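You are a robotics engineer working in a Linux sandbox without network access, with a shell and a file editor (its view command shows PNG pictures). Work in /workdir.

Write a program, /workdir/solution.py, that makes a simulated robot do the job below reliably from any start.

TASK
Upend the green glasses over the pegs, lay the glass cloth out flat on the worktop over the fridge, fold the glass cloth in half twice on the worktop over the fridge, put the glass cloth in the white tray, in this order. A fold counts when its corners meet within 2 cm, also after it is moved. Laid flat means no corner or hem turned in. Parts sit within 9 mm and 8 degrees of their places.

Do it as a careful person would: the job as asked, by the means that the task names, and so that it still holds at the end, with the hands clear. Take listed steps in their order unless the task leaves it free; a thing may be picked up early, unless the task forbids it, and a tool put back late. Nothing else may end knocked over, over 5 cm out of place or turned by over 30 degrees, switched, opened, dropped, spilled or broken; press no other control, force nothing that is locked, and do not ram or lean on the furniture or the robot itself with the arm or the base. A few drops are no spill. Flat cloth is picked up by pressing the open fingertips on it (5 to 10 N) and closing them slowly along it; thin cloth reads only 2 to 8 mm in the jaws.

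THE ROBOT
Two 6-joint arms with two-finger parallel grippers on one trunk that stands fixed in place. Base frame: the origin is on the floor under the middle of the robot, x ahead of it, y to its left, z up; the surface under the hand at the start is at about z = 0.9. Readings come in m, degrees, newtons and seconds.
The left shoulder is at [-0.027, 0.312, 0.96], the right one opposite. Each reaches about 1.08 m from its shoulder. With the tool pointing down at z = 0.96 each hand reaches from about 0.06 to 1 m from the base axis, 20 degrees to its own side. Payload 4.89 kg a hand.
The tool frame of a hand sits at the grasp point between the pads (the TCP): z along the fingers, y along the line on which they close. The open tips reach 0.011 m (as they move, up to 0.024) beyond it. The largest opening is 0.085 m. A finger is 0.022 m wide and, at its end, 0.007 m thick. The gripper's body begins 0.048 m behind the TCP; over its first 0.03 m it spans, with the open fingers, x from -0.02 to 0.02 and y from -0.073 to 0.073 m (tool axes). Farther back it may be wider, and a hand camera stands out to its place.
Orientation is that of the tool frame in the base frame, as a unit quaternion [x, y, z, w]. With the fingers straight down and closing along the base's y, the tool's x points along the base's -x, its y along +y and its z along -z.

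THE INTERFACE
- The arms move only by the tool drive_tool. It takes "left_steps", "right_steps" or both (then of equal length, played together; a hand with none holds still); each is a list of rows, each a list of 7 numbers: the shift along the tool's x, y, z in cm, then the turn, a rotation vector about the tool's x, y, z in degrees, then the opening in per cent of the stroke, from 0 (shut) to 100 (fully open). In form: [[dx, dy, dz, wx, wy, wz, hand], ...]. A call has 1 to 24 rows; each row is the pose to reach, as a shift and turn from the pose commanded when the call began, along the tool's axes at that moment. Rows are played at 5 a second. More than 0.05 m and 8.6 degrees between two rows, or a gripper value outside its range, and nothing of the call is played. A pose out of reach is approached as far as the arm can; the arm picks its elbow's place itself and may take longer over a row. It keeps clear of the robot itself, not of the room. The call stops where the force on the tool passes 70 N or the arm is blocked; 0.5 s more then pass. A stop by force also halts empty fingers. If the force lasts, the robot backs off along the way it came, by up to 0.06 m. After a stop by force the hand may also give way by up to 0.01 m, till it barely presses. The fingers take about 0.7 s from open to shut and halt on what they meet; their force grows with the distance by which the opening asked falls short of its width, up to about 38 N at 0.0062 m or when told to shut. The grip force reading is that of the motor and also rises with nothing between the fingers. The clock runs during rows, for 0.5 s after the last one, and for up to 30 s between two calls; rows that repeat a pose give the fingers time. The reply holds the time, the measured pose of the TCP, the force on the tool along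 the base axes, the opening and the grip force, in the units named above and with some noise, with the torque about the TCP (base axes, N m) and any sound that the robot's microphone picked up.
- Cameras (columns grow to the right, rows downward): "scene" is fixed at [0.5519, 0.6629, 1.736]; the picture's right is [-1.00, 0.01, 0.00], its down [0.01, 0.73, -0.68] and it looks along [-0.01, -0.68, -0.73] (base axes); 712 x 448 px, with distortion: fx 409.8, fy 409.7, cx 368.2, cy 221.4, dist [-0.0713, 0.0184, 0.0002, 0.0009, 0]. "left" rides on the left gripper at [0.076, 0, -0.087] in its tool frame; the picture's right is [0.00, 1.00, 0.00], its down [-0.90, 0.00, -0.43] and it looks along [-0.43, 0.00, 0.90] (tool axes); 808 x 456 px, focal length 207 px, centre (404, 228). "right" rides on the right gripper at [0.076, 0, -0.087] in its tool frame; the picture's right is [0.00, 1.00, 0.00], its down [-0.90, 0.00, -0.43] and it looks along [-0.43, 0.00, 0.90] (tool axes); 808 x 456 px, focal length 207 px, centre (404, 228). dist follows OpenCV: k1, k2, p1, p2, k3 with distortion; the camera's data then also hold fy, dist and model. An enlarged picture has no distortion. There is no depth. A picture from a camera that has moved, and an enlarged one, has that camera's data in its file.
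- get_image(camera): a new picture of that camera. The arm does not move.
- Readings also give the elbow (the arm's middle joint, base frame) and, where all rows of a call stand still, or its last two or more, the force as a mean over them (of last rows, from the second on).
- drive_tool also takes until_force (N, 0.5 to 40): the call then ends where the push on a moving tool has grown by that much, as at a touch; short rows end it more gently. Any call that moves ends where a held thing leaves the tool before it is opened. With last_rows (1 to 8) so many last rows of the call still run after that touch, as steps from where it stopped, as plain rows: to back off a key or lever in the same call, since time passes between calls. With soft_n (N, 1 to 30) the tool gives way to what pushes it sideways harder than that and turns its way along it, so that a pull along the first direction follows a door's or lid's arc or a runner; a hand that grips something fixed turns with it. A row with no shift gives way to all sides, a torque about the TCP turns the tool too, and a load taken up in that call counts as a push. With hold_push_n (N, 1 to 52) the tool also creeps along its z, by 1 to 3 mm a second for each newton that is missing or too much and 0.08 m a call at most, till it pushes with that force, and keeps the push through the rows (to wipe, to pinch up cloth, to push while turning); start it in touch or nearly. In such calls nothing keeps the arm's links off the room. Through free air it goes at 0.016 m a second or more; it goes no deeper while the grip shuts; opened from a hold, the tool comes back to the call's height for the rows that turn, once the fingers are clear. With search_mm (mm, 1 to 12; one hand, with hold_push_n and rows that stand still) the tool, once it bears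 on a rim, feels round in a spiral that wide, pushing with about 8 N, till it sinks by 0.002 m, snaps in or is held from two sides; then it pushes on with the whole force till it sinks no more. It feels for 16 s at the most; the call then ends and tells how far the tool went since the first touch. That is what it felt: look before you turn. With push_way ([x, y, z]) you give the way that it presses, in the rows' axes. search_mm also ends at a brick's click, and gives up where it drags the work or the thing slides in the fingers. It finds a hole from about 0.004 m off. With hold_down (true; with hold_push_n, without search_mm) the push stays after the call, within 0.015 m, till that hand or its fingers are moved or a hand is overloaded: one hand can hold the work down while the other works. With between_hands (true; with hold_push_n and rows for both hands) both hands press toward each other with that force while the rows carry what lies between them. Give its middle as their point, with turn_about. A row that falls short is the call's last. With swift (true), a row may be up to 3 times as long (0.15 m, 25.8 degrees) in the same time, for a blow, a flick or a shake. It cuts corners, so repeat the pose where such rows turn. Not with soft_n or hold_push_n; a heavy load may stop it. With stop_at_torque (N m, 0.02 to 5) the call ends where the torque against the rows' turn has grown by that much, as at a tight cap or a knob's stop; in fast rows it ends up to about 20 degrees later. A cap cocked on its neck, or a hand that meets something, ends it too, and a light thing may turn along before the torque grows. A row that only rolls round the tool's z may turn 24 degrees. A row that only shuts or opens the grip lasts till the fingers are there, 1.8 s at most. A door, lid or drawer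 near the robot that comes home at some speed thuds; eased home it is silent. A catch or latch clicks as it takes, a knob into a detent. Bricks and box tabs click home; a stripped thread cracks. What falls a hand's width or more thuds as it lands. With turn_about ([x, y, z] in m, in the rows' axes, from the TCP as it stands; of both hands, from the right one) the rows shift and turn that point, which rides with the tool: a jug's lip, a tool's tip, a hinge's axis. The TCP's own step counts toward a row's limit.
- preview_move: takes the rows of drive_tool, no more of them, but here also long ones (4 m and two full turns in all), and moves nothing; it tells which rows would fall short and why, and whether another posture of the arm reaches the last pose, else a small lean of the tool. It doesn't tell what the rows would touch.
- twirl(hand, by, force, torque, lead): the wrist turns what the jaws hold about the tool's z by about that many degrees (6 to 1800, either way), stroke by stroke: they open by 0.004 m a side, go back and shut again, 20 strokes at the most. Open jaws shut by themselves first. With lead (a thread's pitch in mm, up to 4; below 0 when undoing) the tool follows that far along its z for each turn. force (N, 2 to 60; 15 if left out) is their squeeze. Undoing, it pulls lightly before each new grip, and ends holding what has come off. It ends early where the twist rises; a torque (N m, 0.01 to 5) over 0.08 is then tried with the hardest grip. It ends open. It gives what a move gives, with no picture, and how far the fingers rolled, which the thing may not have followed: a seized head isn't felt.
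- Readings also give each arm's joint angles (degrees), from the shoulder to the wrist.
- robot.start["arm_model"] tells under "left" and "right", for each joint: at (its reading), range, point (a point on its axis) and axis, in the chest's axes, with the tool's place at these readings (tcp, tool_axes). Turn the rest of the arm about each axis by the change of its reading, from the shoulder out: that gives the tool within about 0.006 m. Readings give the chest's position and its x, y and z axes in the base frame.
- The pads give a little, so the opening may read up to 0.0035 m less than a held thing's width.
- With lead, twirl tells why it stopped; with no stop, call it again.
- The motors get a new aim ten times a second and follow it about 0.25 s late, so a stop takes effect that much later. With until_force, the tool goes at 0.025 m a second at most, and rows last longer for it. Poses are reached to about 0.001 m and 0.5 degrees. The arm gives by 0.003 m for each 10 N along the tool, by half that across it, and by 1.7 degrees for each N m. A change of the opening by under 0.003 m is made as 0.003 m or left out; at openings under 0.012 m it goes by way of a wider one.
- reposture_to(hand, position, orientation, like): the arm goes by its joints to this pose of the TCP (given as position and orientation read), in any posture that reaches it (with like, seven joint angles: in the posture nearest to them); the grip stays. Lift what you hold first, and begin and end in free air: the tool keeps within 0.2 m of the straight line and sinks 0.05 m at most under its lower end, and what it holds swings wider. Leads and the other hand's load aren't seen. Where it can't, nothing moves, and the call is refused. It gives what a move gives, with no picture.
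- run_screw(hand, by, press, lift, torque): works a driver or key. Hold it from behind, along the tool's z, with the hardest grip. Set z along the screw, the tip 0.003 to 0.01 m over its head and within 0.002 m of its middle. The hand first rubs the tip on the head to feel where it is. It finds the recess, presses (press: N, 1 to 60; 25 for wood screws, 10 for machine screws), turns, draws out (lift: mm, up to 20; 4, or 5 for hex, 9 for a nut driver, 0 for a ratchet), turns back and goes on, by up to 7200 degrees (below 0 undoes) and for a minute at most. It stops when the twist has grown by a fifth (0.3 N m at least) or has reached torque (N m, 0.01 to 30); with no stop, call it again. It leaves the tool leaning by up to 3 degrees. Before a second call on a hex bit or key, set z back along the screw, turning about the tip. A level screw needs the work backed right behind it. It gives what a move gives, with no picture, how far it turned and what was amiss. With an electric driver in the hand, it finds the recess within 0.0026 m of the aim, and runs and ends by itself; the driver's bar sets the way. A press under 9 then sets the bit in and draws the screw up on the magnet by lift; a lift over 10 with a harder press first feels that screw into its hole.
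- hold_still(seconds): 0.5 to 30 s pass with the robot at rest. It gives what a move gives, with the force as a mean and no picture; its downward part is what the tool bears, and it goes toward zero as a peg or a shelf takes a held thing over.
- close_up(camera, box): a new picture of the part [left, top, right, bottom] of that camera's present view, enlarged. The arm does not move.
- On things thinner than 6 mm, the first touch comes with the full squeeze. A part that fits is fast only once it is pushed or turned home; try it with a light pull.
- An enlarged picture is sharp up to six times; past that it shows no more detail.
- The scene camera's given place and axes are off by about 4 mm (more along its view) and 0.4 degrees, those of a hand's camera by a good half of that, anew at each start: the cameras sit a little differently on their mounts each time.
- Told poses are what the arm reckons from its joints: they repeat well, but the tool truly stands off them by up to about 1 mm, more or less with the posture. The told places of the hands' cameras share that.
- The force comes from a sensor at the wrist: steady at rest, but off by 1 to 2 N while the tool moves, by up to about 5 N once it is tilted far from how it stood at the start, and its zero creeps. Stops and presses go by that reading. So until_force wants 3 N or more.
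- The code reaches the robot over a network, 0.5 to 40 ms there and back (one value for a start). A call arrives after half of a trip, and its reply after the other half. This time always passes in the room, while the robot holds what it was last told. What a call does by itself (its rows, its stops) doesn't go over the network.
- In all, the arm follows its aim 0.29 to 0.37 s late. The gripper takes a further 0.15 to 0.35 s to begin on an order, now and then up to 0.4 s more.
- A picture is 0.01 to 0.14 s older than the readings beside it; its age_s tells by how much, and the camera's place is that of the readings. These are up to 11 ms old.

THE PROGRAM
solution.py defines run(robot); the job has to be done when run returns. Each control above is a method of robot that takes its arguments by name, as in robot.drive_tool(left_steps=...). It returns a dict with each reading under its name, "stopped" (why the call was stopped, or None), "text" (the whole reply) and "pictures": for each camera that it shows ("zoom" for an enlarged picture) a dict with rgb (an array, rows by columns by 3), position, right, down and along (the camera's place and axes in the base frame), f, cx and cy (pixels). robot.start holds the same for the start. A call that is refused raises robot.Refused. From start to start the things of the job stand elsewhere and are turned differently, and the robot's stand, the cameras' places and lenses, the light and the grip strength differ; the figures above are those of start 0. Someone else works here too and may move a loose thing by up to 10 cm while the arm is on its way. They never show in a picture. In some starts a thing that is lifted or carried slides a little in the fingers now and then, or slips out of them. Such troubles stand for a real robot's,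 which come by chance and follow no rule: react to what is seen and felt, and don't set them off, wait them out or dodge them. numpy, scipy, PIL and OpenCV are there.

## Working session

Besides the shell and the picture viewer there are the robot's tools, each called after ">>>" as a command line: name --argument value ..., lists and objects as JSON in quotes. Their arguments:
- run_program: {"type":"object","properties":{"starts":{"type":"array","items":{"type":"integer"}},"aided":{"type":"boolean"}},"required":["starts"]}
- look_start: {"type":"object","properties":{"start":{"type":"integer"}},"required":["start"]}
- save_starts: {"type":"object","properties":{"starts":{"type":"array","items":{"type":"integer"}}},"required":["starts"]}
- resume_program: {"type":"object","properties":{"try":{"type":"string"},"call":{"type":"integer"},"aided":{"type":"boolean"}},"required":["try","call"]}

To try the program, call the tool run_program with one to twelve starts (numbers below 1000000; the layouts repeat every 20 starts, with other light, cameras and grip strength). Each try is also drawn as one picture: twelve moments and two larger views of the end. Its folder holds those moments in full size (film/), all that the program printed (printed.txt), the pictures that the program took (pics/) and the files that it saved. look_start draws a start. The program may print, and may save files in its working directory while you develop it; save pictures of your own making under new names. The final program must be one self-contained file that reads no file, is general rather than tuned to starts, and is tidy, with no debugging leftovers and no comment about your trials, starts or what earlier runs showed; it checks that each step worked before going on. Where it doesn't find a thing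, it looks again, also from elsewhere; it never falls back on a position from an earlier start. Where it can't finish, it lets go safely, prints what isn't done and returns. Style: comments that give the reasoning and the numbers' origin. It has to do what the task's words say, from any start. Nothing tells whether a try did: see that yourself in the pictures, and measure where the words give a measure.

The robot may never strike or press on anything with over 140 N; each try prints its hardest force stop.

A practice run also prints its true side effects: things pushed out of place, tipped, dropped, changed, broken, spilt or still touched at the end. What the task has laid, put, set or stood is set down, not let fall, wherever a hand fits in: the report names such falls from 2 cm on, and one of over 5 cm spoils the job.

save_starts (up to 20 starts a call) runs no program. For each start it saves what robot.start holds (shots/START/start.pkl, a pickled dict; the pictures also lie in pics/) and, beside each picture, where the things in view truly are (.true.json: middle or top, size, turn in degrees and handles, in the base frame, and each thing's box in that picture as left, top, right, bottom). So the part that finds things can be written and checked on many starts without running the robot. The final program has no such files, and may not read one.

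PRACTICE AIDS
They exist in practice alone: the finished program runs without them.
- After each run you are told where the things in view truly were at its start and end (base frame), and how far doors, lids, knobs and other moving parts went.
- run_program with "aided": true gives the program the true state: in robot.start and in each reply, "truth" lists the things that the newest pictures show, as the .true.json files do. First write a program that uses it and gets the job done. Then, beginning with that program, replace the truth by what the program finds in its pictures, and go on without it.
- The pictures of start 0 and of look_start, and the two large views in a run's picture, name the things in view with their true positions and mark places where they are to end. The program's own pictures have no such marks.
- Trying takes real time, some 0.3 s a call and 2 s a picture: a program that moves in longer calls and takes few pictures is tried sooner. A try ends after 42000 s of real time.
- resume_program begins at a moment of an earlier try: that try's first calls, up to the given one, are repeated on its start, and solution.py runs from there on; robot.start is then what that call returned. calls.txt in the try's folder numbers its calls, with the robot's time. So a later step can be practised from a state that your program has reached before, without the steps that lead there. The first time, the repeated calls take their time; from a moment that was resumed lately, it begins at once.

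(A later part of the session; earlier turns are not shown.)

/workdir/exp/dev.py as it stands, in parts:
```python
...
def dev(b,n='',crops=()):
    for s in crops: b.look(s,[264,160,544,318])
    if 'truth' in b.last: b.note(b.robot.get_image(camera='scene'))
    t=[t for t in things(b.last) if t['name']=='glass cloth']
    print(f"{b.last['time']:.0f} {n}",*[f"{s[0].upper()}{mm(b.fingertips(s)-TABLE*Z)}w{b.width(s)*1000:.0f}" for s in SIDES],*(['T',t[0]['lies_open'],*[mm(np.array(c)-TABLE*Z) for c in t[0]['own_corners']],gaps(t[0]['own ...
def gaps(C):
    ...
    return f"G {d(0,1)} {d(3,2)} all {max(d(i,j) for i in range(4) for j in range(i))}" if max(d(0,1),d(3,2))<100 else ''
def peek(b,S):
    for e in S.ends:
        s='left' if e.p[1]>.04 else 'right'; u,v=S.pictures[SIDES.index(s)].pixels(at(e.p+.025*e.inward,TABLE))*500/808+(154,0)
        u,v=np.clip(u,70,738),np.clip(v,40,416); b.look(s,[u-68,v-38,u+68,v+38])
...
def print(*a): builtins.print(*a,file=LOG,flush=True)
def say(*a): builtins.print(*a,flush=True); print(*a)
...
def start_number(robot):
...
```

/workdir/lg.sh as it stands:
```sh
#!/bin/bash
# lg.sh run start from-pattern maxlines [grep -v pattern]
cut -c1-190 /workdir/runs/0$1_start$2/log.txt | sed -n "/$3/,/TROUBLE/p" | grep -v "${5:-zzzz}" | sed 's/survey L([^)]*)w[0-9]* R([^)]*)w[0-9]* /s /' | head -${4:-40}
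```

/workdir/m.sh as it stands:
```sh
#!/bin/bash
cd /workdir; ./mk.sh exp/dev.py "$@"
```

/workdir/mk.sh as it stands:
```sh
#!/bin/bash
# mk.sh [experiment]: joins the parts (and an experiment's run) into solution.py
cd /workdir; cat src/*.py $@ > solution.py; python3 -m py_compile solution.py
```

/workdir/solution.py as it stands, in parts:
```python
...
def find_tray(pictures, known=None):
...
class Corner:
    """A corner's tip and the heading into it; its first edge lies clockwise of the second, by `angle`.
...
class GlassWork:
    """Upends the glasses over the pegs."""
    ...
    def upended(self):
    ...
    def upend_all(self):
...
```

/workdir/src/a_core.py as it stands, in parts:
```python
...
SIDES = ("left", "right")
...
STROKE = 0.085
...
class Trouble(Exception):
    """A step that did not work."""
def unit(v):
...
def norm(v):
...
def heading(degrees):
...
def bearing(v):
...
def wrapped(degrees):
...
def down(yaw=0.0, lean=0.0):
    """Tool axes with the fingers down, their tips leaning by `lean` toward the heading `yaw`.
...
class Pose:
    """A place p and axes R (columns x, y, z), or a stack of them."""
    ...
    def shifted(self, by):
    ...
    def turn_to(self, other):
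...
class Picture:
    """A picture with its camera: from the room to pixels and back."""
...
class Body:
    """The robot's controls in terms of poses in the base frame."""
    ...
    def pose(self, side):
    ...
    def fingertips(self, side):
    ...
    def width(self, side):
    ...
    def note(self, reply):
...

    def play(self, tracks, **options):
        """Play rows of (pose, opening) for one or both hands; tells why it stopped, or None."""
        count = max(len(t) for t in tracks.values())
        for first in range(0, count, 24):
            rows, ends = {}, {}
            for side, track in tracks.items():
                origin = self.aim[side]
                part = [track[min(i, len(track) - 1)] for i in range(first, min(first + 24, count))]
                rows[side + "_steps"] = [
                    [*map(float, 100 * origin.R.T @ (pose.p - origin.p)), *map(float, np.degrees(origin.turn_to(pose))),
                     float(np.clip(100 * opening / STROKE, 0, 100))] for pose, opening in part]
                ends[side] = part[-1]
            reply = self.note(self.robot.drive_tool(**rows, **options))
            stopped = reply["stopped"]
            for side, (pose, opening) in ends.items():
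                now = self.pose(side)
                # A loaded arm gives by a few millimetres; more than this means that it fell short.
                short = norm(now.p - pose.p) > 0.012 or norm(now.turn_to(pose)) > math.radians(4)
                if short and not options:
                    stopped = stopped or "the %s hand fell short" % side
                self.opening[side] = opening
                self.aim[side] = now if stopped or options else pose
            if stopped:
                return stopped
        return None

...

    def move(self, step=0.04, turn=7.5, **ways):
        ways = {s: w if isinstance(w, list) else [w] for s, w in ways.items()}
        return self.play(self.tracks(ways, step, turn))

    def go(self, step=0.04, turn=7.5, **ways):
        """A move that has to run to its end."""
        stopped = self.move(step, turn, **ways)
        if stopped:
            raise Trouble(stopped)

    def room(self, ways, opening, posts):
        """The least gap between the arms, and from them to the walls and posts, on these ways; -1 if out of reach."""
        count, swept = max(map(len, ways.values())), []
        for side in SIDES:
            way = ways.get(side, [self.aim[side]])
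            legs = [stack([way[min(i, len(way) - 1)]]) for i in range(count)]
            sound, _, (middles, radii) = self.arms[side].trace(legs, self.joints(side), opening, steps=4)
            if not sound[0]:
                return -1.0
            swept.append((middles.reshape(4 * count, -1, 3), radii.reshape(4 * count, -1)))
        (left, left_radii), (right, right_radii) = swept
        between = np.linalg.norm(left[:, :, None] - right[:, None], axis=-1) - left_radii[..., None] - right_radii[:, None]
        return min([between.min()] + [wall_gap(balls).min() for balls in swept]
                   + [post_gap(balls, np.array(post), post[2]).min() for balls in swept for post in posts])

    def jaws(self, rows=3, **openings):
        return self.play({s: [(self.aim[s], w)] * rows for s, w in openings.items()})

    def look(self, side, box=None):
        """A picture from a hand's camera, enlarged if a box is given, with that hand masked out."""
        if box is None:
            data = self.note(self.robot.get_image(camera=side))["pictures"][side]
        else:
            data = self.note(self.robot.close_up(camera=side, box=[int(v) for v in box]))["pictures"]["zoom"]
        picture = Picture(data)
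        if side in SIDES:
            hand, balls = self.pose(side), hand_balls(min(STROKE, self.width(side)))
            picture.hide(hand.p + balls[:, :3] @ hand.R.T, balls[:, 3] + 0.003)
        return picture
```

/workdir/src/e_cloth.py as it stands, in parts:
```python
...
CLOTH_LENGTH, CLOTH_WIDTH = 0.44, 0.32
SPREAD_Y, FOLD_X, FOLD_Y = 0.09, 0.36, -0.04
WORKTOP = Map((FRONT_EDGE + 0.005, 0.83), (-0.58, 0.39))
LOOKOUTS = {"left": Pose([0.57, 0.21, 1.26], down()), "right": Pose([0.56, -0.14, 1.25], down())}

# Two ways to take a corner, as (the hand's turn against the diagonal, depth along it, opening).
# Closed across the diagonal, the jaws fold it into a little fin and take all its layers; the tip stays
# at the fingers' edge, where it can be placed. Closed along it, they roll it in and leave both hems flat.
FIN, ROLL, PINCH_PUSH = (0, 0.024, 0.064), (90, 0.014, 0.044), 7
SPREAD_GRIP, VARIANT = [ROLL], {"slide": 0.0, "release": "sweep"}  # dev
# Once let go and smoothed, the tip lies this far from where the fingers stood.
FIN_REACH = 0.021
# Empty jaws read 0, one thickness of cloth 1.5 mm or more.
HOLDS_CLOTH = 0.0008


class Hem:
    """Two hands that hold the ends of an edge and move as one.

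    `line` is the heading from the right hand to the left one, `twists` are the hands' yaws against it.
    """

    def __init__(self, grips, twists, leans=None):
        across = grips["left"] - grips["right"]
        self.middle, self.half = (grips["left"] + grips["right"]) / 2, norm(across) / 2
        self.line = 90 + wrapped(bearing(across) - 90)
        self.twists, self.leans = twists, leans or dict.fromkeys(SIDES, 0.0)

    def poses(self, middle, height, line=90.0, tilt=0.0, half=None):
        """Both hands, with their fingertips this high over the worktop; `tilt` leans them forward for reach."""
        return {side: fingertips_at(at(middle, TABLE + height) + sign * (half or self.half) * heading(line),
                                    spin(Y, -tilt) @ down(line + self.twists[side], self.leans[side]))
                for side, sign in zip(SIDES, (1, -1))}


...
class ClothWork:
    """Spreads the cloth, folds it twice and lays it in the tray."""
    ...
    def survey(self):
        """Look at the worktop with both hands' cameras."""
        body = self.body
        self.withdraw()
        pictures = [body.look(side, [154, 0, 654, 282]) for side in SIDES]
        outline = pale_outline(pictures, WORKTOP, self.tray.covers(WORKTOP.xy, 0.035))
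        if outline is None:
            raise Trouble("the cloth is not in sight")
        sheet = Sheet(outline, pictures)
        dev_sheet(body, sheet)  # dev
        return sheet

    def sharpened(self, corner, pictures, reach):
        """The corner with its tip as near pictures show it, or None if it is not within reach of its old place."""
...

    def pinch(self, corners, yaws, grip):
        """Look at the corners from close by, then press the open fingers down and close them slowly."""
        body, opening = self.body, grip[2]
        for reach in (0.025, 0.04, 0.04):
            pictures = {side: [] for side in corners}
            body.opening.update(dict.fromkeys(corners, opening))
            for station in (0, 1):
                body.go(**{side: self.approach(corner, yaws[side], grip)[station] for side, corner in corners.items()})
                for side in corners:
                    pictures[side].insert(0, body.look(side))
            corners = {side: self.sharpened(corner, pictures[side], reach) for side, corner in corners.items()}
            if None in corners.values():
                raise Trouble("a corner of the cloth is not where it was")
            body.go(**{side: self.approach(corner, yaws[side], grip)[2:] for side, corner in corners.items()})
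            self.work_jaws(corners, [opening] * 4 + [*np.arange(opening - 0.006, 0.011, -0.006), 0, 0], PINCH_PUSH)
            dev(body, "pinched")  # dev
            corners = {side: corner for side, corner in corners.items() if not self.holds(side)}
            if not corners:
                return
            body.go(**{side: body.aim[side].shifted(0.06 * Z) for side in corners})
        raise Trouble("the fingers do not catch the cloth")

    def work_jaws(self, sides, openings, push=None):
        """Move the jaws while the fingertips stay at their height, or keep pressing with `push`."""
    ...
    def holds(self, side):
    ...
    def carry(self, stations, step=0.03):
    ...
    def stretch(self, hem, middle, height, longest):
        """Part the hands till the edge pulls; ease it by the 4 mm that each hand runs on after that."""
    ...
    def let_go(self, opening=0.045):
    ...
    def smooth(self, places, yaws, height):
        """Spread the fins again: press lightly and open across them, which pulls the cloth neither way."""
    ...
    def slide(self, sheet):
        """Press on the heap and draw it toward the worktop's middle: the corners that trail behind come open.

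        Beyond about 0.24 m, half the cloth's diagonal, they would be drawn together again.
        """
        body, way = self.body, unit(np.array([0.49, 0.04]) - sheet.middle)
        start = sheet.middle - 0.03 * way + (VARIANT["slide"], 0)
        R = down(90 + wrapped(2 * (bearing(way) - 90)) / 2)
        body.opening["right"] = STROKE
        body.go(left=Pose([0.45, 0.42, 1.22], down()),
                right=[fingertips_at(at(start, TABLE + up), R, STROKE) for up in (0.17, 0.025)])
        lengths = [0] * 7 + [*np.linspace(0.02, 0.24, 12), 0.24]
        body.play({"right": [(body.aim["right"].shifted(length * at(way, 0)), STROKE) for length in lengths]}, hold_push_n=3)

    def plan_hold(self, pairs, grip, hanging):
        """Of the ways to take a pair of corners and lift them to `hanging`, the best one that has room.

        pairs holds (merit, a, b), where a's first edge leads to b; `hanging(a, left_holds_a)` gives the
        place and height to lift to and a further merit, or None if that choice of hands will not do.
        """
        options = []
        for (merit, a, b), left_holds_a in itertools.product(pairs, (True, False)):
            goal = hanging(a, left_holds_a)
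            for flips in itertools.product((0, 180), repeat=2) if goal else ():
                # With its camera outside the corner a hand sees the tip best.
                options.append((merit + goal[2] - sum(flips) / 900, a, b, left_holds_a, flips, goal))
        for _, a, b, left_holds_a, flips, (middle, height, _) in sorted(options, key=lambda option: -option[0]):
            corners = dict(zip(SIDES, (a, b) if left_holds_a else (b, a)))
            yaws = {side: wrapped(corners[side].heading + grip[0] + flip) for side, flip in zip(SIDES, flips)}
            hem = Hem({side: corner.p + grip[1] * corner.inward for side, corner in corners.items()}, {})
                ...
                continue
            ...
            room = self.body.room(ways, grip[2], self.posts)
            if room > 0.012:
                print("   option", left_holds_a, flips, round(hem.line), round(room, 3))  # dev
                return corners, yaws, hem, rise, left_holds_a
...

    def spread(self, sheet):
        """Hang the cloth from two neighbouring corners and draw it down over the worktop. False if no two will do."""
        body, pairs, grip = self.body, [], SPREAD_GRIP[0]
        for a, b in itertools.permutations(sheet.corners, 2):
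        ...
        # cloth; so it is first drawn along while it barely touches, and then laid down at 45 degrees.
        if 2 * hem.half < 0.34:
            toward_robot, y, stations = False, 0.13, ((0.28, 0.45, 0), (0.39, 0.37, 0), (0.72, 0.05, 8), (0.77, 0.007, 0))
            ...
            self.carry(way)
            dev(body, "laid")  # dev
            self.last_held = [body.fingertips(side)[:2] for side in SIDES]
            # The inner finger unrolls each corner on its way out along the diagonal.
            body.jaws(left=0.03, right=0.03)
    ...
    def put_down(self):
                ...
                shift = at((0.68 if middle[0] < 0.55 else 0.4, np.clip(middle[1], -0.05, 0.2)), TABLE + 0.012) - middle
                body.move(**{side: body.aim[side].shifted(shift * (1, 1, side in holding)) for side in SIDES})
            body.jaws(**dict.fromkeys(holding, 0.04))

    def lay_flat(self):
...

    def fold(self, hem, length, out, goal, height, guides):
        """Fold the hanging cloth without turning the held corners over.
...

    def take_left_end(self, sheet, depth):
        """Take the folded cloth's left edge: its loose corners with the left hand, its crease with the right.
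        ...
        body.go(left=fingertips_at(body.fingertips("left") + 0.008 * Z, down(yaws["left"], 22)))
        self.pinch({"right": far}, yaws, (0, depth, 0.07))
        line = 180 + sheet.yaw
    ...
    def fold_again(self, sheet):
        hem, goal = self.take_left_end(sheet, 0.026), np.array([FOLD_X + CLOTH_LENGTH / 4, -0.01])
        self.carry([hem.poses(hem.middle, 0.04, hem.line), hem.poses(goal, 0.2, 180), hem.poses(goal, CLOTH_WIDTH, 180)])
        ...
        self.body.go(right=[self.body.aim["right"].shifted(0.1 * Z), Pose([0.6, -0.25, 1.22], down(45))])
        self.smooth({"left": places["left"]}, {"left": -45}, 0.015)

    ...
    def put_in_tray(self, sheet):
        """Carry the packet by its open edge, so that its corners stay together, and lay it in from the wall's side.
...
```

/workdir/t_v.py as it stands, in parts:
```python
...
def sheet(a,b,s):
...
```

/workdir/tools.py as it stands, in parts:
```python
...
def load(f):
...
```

```bash
cd /workdir; cat t_v.py t_l.py mont.py
```

```text
from tools import *
import re
def surveys(run,s):
    F=[f for f in sorted(glob.glob(f'runs/{run:03d}_start{s}/pics/*_zoom.png'),key=lambda f:int(f.split('/')[-1].split('_')[0]))]
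    out=[]
    for a,b in zip(F,F[1:]):
        na,nb=[int(f.split('/')[-1].split('_')[0]) for f in (a,b)]
        if nb==na+1:
            pa,pb=load(a),load(b)
            if pa.p[1]>0.15 and pb.p[1]<0 and pa.K[0,0]<400 and pb.K[0,0]<400:
                for p,side in ((pa,0),(pb,1)):
                    R=down(); h=Pose(p.p-R@np.array([.076,0,-.087]),R); balls=hand_balls(0); p.hide(h.p+balls[:,:3]@h.R.T,balls[:,3]+.003)
                out.append((na,pa,pb))
    return out
def sheet(a,b,s):
    t=truth(s)['tray']; tray=Box(TRAY,*t['centre'][:2],0)
    return Sheet(pale_outline([a,b],WORKTOP,tray.covers(WORKTOP.xy,.035)),[a,b])
def view(a,b,S=None,x=(.3,.84),y=(-.2,.39),k=1000,ym=.1):
    im=np.hstack([plan(b,*x,y[0],ym,k=k),plan(a,*x,ym,y[1],k=k)])
    if S:
        for c in S.corners: cv2.circle(im,(int((c.p[1]-y[0])*k),int((c.p[0]-x[0])*k)),10,(255,0,0),1)
    return im
if __name__=='__main__':
    rows=[]
    for s,i in ((1,2),(5,2),(13,2),(14,2),(5,4),(13,5)):
        n,a,b=surveys(37,s)[i]; S=sheet(a,b,s); print(s,n,round(S.area/.1408,3),len(S.corners),S.is_flat())
        im=view(a,b,S,x=(.3,.78)); cv2.putText(im,f's{s} #{n}',(4,14),0,.5,(0,255,255),1); rows.append(im)
    cv2.imwrite('v/a.png',np.vstack([np.hstack(rows[:3]),np.hstack(rows[3:])]))
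import re,sys,numpy as np
run=sys.argv[1]
for s in sys.argv[2:]:
    print('==',s,end=' ')
    L=open(f'/workdir/runs/0{run}_start{s}/log.txt').read().split('== flat')[-1].split('\n')
    for l in L:
        if ' survey ' in l and ' T ' in l:
            C=np.array([[float(v) for v in c.split(',')] for c in re.findall(r'\((-?\d+,-?\d+,-?\d+)\)',l.split(' T ')[1])])
            o=l.split(' T ')[1].split()[0]
            if float(o)>.85: print(f"\n   [{o} "+' '.join(f'{np.linalg.norm(C[i]-C[(i+1)%4]):.0f}' for i in range(4))+f" z{C[:,2].max():.0f}]",end=' ')
            else: print(f'[{o}]',end=' ')
        elif ' pinched ' in l: print('P'+'/'.join(re.findall(r'w(\d+)',l)),end=' ')
        elif 'span' in l: print('sp'+l.split()[1],end=' ')
        elif ' laid ' in l: print('laid',end=' ')
        elif 'flat?' in l and 'True' in l: print('FLAT',end=' ')
        elif 'mishap' in l or 'TROUBLE' in l: print('!'+l.strip()[7:60],end=' ')
        elif l.startswith('=='): print(l[3:],end=' ')
    print()
import sys,cv2,numpy as np
# mont.py out cols scale files...
out,cols,scale=sys.argv[1],int(sys.argv[2]),float(sys.argv[3])
ims=[]
for f in sys.argv[4:]:
    im=cv2.imread(f)
    im=cv2.resize(im,None,fx=scale,fy=scale,interpolation=cv2.INTER_AREA if scale<1 else cv2.INTER_CUBIC)
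    cv2.putText(im,f.split('/')[-1][:-4],(4,14),0,0.45,(0,255,255),1); ims.append(im)
h=max(i.shape[0] for i in ims); w=max(i.shape[1] for i in ims)
ims=[cv2.copyMakeBorder(i,0,h-i.shape[0],0,w-i.shape[1],0) for i in ims]
while len(ims)%cols: ims.append(ims[0]*0)
cv2.imwrite(out,np.vstack([np.hstack(ims[i:i+cols]) for i in range(0,len(ims),cols)]))
```

```bash
cd /workdir; ./lg.sh 37 4 "== fold1" 40; ls runs/037_start4/pics | tail -22 | grep png | tr '\n' ' '; python3 - <<'E'
import json
T=json.load(open('/workdir/shots/0/pics/000_scene.true.json'))
print([t for t in T['things'] if 'cloth' in t['name']])
E
nproc; cat exp/e27.py | head -30
```

```text
== fold1
   option True (0, 0) 90 0.085
   tip (376,245) (374,248)
   tip (379,-62) (380,-63)
454 pinched L(392,231,0)w2 R(396,-44,1)w3 T 0.9 (382,-60,12) (790,-30,8) (791,270,2) (390,233,3) 
   span 0.271 [-1.  -4.2 -0.5] [0.4 4.6 0.8]
461 hang L(320,96,449)w2 R(320,-176,450)w3 T 0.11 (305,-191,462) (360,-189,82) (296,92,43) (317,98,452) 
465 laid L(615,98,185)w2 R(615,-178,185)w3 T 0.6 (600,-193,196) (450,-174,1) (349,87,1) (613,100,188) 
   tip (360,108) (361,2)
   tip (360,-188) (365,-82)
469 back L(421,98,65)w2 R(419,-178,65)w3 T 0.48 (405,-193,76) (450,-174,1) (349,87,1) (418,100,67) G 90 96 all 295
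   tip (360,108) (356,37)
   tip (360,-188) (387,-118)
471 back L(388,99,32)w2 R(387,-178,32)w3 T 0.49 (372,-194,44) (450,-174,1) (349,87,1) (386,100,34) G 91 51 all 295
   tip (360,108) (352,52)
   tip (360,-188) (394,-132)
472 back L(376,99,7)w2 R(374,-178,9)w3 T 0.48 (360,-193,20) (450,-174,1) (349,88,1) (374,101,9) G 94 29 all 295
472 down L(376,99,7)w2 R(374,-178,9)w3 T 0.48 (360,-193,20) (450,-174,1) (349,88,1) (374,101,9) G 94 29 all 295
478 released L(376,100,58)w45 R(374,-178,59)w45 T 0.5 (361,-197,11) (450,-174,1) (348,87,1) (355,98,3) G 92 13 all 295
   S 0.467 (284,225,317,208) (581,-191)134S53 (556,131)-129S91 (349,92)-33S55
487 s T 0.5 (349,-188,12) (450,-174,1) (348,87,1) (352,97,6) 
== fold2
   tip (351,95) (352,98)
500 pinched L(372,81,1)w4 R(600,-250,295)w0 T 0.45 (341,-174,10) (439,-156,1) (354,94,5) (350,89,20) 
   tip (556,130) (528,146)
TROUBLE Trouble('a corner of the cloth is not where it was') 506
320_scene.png 321_zoom.png 322_zoom.png 323_zoom.png 324_zoom.png 327_left.png 329_left.png 332_scene.png 335_right.png 337_right.png 338_scene.png [{'name': 'glass cloth', 'centre': [0.473, -0.271, 0.916], 'corners': [[0.594, -0.361, 0.903], [0.588, -0.199, 0.901], [0.357, -0.215, 0.901], [0.364, -0.347, 0.901]], 'top_z': 0.948, 'own_corners': [[0.364, -0.347, 0.901], [0.594, -0.361, 0.903], [0.588, -0.199, 0.901], [0.357, -0.215, 0.901]], 'lies_open': 0.28, 'box': [355, 157, 434, 203]}, {'name': 'cloth tray', 'top': [0.454, -0.483, 0.904], 'size': [0.259, 0.194], 'yaw': -1.0}]
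2
def run(robot):
    b=Body(robot); b.go(**LOOKOUTS)
    def prev(ways):
        rows={s+'_steps':[[*map(float,100*b.aim[s].R.T@(p.p-b.aim[s].p)),*map(float,np.degrees(b.aim[s].turn_to(p))),60.] for p in w] for s,w in ways.items()}
        return robot.preview_move(**rows)
    def opt(name,a,c,flips):
        C=dict(zip(SIDES,(a,c))); ways={s:ClothWork.approach(C[s],wrapped(C[s].heading+f),FIN)[::3] for s,f in zip(SIDES,flips)}
        r=prev(ways); print(name,flips,round(b.room(ways,.064,[]),3),[k for k in r if k not in b.last],r['text'][:330].replace('\n',' | '))
    opt('s13',Corner((.737,.3),-135),Corner((.43,.3),-45),(0,0))
    for f in itertools.product((0,180),repeat=2):
        opt('left end',Corner((.68,.315),-135),Corner((.37,.315),-45),f)
        opt('right end',Corner((.37,-.115),45),Corner((.68,-.115),135),f)
```

```bash
cd /workdir; ls runs/037_start4/pics | grep png | tail -30 | head -22 | tr '\n' ' '; cd runs/037_start4/pics; F=$(ls *_zoom.png | tail -8); echo $F; python3 ../../../mont.py ../../../v/a.png 3 0.6 $F
```

```text
286_right.png 289_scene.png 293_scene.png 295_scene.png 296_left.png 297_right.png 299_scene.png 300_left.png 301_right.png 303_scene.png 304_left.png 305_right.png 307_scene.png 308_zoom.png 309_zoom.png 310_scene.png 313_scene.png 318_zoom.png 319_zoom.png 320_scene.png 321_zoom.png 322_zoom.png 308_zoom.png 309_zoom.png 318_zoom.png 319_zoom.png 321_zoom.png 322_zoom.png 323_zoom.png 324_zoom.png
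```

View /workdir/v/a.png

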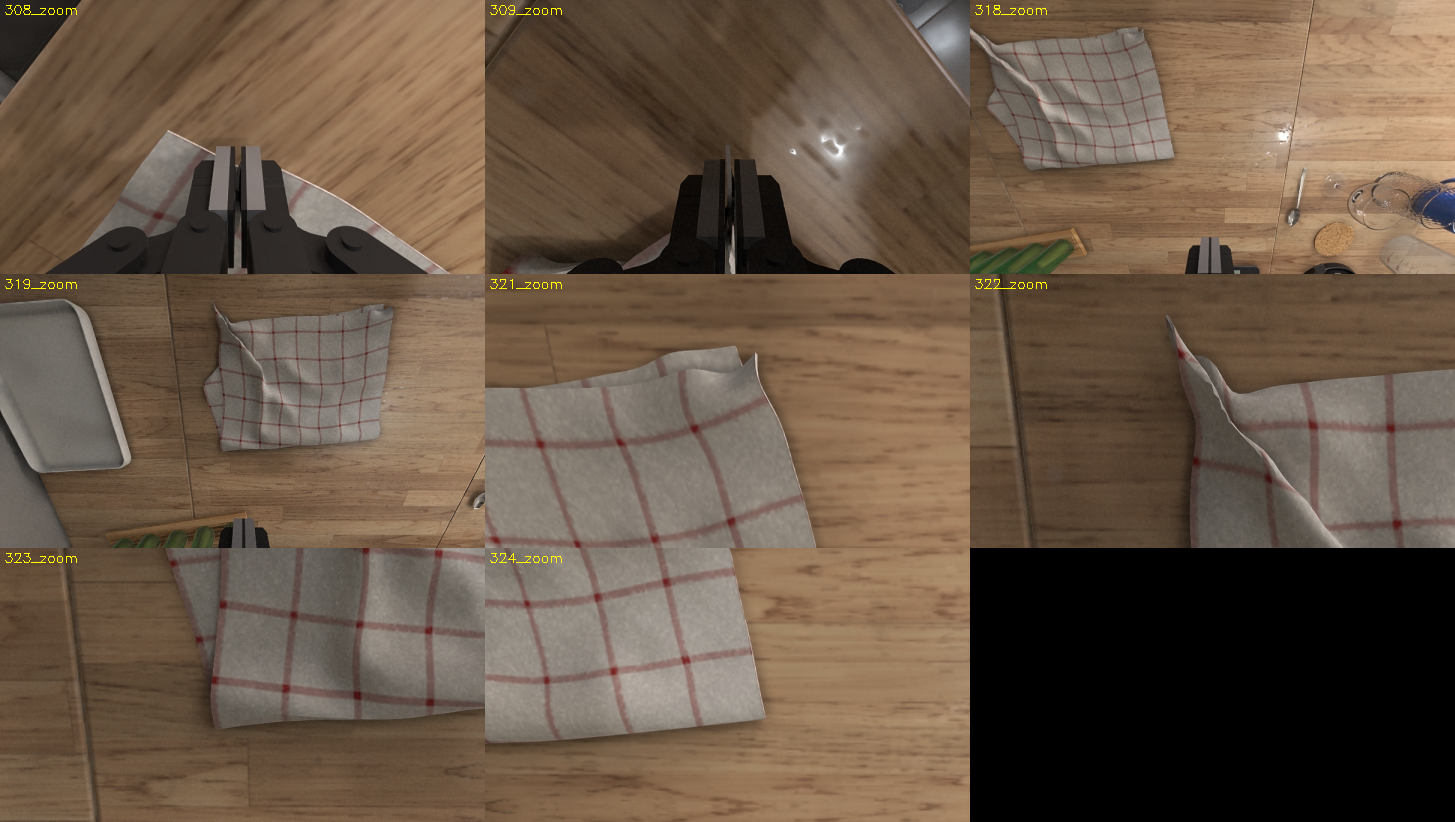

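```bash
cd /workdir; cp -r src src_037; python3 - <<'E'
import re
p='src/a_core.py'; s=open(p).read()
old=s[s.index('    def play(self, tracks'):s.index('            reply = self.note(self.robot.drive_tool')]
new='''    def rows(self, side, track):
        origin = self.aim[side]
        return [[*map(float, 100 * origin.R.T @ (pose.p - origin.p)), *map(float, np.degrees(origin.turn_to(pose))),
                 float(np.clip(100 * opening / STROKE, 0, 100))] for pose, opening in track]

    def play(self, tracks, **options):
        """Play rows of (pose, opening) for one or both hands; tells why it stopped, or None."""
        count = max(len(t) for t in tracks.values())
        for first in range(0, count, 24):
            rows, ends = {}, {}
            for side, track in tracks.items():
                part = [track[min(i, len(track) - 1)] for i in range(first, min(first + 24, count))]
                rows[side + "_steps"], ends[side] = self.rows(side, part), part[-1]
'''
s=s.replace(old,new)
old=s[s.index('    def move(self, step'):s.index('    def room(self')]
new='''    def go(self, step=0.04, turn=7.5, **ways):
        """A move that has to run to its end. It goes on when something drops from a hand: the caller checks its hold."""
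        tracks = self.tracks({s: w if isinstance(w, list) else [w] for s, w in ways.items()}, step, turn)
        for _ in range(3):
            stopped = self.play(tracks)
            if not stopped:
                return
            if "left the tool" not in stopped:
                break
            off = [[norm(pose.p - self.aim[s].p) + 0.3 * norm(pose.turn_to(self.aim[s])) for pose, _ in track]
                   for s, track in tracks.items()]
            tracks = {s: track[np.sum(off, 0).argmin():] for s, track in tracks.items()}
        raise Trouble(stopped)

    def in_reach(self, ways, opening):
        """The robot's own verdict on these ways; it also knows how near it lets its arms come to each other."""
        rows = {side + "_steps": self.rows(side, [(pose, opening) for pose in way]) for side, way in ways.items()}
        try:
            return "every row is in reach" in self.robot.preview_move(**rows)["text"]
        except self.robot.Refused:
            return False

'''
s=s.replace(old,new)
s=s.replace("balls[:, 3] + 0.003)","balls[:, 3] + 0.006)")
open(p,'w').write(s)

p='src/e_cloth.py'; s=open(p).read()
s=s.replace('SPREAD_Y, FOLD_X, FOLD_Y = 0.09, 0.36, -0.04','SPREAD_Y, FIRST_FOLD, SECOND_FOLD = 0.1, np.array([0.42, -0.04]), np.array([0.47, -0.03])')
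s=s.replace('Pose([0.56, -0.14, 1.25], down())}','Pose([0.56, -0.23, 1.25], down())}\nSURVEY_BOXES = {"left": [104, 0, 604, 282], "right": [204, 0, 704, 282]}')
old=s[s.index('# Two ways to take a corner'):s.index('class Hem')]
new='''# Two ways to take a corner, as (the hand's turn against the diagonal, depth along it, opening).
# Closed along the diagonal, the jaws raise a pleat from which the cloth hangs smooth, and which they can
# draw out again on the bare worktop. Closed across it, they fold the corner into a little fin and take
# all its layers; the tip stays at the fingers' edge, where it can be placed on other cloth.
PLEAT, FIN, PINCH_PUSH = (90, 0.034, 0.048), (0, 0.024, 0.064), 7
VARIANT = {"fin": FIN, "release": "pat"}  # dev
# Once let go and smoothed, the tip lies this far ahead of where the fingers stood, and this far outside.
FIN_AHEAD, FIN_OUTSIDE = 0.021, 0.007
# Empty jaws read 0. A fresh pinch under 1.4 mm has only the hem's rim and will not last.
HOLDS_CLOTH, GOOD_PINCH = 0.0008, 0.0014


'''
s=s.replace(old,new)
s=s.replace('body.look(side, [154, 0, 654, 282])','body.look(side, SURVEY_BOXES[side])')
s=s.replace('for reach in (0.025, 0.04, 0.04):','for reach in (first_reach, 0.05, 0.05):').replace('def pinch(self, corners, yaws, grip):','def pinch(self, corners, yaws, grip, first_reach=0.025):')
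s=s.replace('''            corners = {side: corner for side, corner in corners.items() if not self.holds(side)}
            if not corners:
                return
            body.go(**{side: body.aim[side].shifted(0.06 * Z) for side in corners})
''','''            corners = {side: corner for side, corner in corners.items() if body.width(side) < GOOD_PINCH}
            if not corners:
                return
            self.work_jaws(corners, np.linspace(0.012, opening, 6), 3)
            body.go(**{side: body.aim[side].shifted(0.06 * Z) for side in corners})
''')
s=s.replace('+ (VARIANT["slide"], 0)','+ (0.05, 0)')
s=s.replace('if room > 0.012:\n','if room > 0.012 and self.body.in_reach(ways, grip[2]):\n')
s=s.replace('self.body, [], SPREAD_GRIP[0]','self.body, [], PLEAT')
old=s[s.index('        if 2 * hem.half < 0.34:'):s.index('        dev(body, "laid")  # dev\n        self.last_held = [body.fingertips(side)[:2] for side in SIDES]\n        openings')]
new='''        if 2 * hem.half < 0.31:
            toward_robot, y, stations = False, 0.06, ((0.25, 0.45, 0), (0.36, 0.37, 0), (0.68, 0.05, 8), (0.73, 0.007, 0))
        elif toward_robot:
            y, stations = SPREAD_Y, ((0.76, 0.32, 20), (0.66, 0.24, 10), (0.465, 0.05, 0), (0.41, 0.007, 0))
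        else:
            y, stations = SPREAD_Y, ((0.27, 0.32, 0), (0.39, 0.24, 0), (0.585, 0.05, 0), (0.64, 0.007, 0))
        forward = -1 if toward_robot else 1
        outs = {side: unit([forward, sign, 0]) for side, sign in zip(SIDES, (1, -1))}
        way = [hem.poses((x, y), height, tilt=tilt) for x, height, tilt in stations]
        # The tips land while the hands draw back a little, so that they point outward.
        self.carry(way[:-1] + [{side: way[-1][side].shifted(0.012 * Z) for side in SIDES}])
        self.carry([{side: way[-1][side].shifted(-0.016 * outs[side] - 0.004 * Z) for side in SIDES}], 0.006)
'''
s=s.replace(old,new)
s=s.replace('''body.move(**{side: body.aim[side].shifted(shift * (1, 1, side in holding)) for side in SIDES})''','''body.play(body.tracks({side: [body.aim[side].shifted(shift * (1, 1, side in holding))] for side in SIDES}))''')
old=s[s.index('    def fold(self, hem'):s.index('    def take_left_end')]
new='''    def lay_lower_half(self, hem, length, forward, line, goal):
        """Lay the hanging cloth's lower half with its end at `goal`; gives its corners as they lie there.

        The end is drawn along while it barely touches, for a corner that lands curled under stays so.
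        """
        body, drop = self.body, length - 0.02
        for _ in range(3):
            self.carry([hem.poses(goal + 0.08 * forward, drop + 0.02, line)])
            dev(body, "hang")  # dev
            self.carry([hem.poses(goal - back * forward, up, line) for back, up in (
                (0.115, drop - 0.07), (length / 2 + 0.05, length / 2 - 0.03), (length / 2 - 0.01, length / 2 - 0.01))], 0.025)
            dev(body, "laid")  # dev
            lying = {}
            for side, sign in zip(SIDES, (1, -1)):
                outward = sign * heading(line)[:2]
                guess = Corner(goal + (hem.half + 0.015) * outward, bearing(-forward - outward))
                lying[side] = self.sharpened(guess, [body.look(side)], 0.07) or guess
            across = lying["left"].p - lying["right"].p
            if norm(across) > 2 * hem.half + 0.005 and abs(across @ forward) < 0.035:
                break
        return lying

    def fold(self, hem, length, out, goal, height, guides):
        """Fold the hanging cloth without turning the held corners over.

        Its lower half is laid away from `goal`, against the heading `out`; then the hands come back over
        it and set their corners on those that lie there, as the hands' cameras show them.
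        """
        body, line, forward = self.body, 90 if abs(out) == 180 else 180, heading(out)[:2]
        lying, pictures = self.lay_lower_half(hem, length, forward, line, goal), {side: [] for side in SIDES}

        def over(back, up):
            across = lying["left"].p - lying["right"].p
            half = min(hem.half, norm(across) / 2 - FIN_OUTSIDE)
            middle = np.mean([lying[side].p - sign * (half + FIN_OUTSIDE) * unit(across)
                              for side, sign in zip(SIDES, (1, -1)) if side in guides], 0)
            return hem.poses(middle - (back + FIN_AHEAD) * forward, up, line + wrapped(bearing(across) - line), half=half)

        # On the way back the upper half gets 2 cm of slack, which the crease's round takes up.
        for stations, reach in ((((length / 2 - 0.05, length / 2 - 0.02), (0.04, 0.065)), 0.04), (((0.01, 0.032),), 0.02)):
            self.carry([over(*station) for station in stations], 0.02)
            dev(body, "back")  # dev
            for side in SIDES:
                pictures[side].insert(0, body.look(side))
                lying[side] = self.sharpened(lying[side], pictures[side], reach) or lying[side]
        self.carry([over(0.001, 0.02), over(0, height)], 0.02)
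        dev(body, "down", SIDES)  # dev
        places = {side: body.fingertips(side)[:2] for side in SIDES}
        if VARIANT["release"] == "press":
            self.work_jaws(SIDES, [0.0] * 4 + [*np.linspace(0.012, 0.05, 7)], 4)
            body.go(step=0.025, **{side: body.aim[side].shifted(0.06 * Z) for side in SIDES})
        else:
            self.let_go()
        dev(body, "released", SIDES)  # dev
        return places

    def fold_once(self, sheet):
        """Short edge on short edge, with the corners toward the robot."""
        ends, grip = sheet.ends, VARIANT["fin"]
        pairs = [(0.0, ends[i], ends[(i + 1) % 4]) for i in np.argsort(sheet.sides)[:2]]
        plan = self.plan_hold(pairs, grip, lambda a, left_holds_a: (FIRST_FOLD, CLOTH_LENGTH, 0.0) if left_holds_a else None)
        if plan is None:
            raise Trouble("the cloth's corners are out of reach")
        corners, yaws, hem, rise, _ = plan
        self.pinch(corners, yaws, grip)
        self.carry(rise)
        self.stretch(hem, FIRST_FOLD, CLOTH_LENGTH, CLOTH_WIDTH + 0.02)
        places = self.fold(hem, CLOTH_LENGTH, 180, FIRST_FOLD, 0.008, SIDES)
        if VARIANT["release"] == "pat":  # dev
            self.smooth(places, {side: 90 + hem.twists[side] for side in SIDES}, 0.01)

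'''
s=s.replace(old,new)
s=s.replace('self.pinch({"right": far}, yaws, (0, depth, 0.07))','self.pinch({"right": far}, yaws, (0, depth, 0.07), 0.05)')
s=s.replace('self.take_left_end(sheet, 0.026), np.array([FOLD_X + CLOTH_LENGTH / 4, -0.01])','self.take_left_end(sheet, 0.026), SECOND_FOLD')
s=s.replace('''        self.smooth({"left": places["left"]}, {"left": -45}, 0.015)''','''        if VARIANT["release"] == "pat":  # dev
            self.smooth({"left": places["left"]}, {"left": -45}, 0.015)''')
open(p,'w').write(s)
p='exp/dev.py'; s=open(p).read()
s=s.replace("w{b.width(s)*1000:.0f}\" for s in SIDES]","w{b.width(s)*1000:.1f}\" for s in SIDES]").replace("*500/808+(154,0)","*500/808+SURVEY_BOXES[s][:2]")
s=s.replace("def peek(b,S):\n    for e in S.ends:","def peek(b,S,which=range(4)):\n    for e in [S.ends[i] for i in which]:")
open(p,'w').write(s)
E
grep -n "body.move\|\.move(" src/*.py
cat > exp/e28.py <<'E'
import traceback
def run(robot):
    b=Body(robot); G=GlassWork(b); n=start_number(robot)
    VARIANT['fin']=[(0,.024,.064),(0,.018,.056),(0,.013,.048)][n%3]; VARIANT['release']=('pat','press')[n%2]; print('variant',n,VARIANT)
    tray=find_tray([Picture(robot.start['pictures']['right'])])
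    try:
        G.upend_all(); say('filled',len(G.filled),len(G.standing))
        W=ClothWork(b,tray,G.upended())
        print('== flat'); S=W.lay_flat()
        print('== fold1'); W.fold_once(S); S=W.survey(); peek(b,S,(0,1))
        print('== fold2'); W.fold_again(S); S=W.survey(); peek(b,S,(0,3))
        print('== tray'); W.put_in_tray(S)
    except Exception as e:
        say('TROUBLE',repr(e)[:100],round(b.last['time'])); print(traceback.format_exc()[-900:]); print(b.last['text'][:300]); dev(b,'trouble')
E
./m.sh exp/e28.py; python3 -m pyflakes solution.py 2>/dev/null | head
```

```text
(no output)
```

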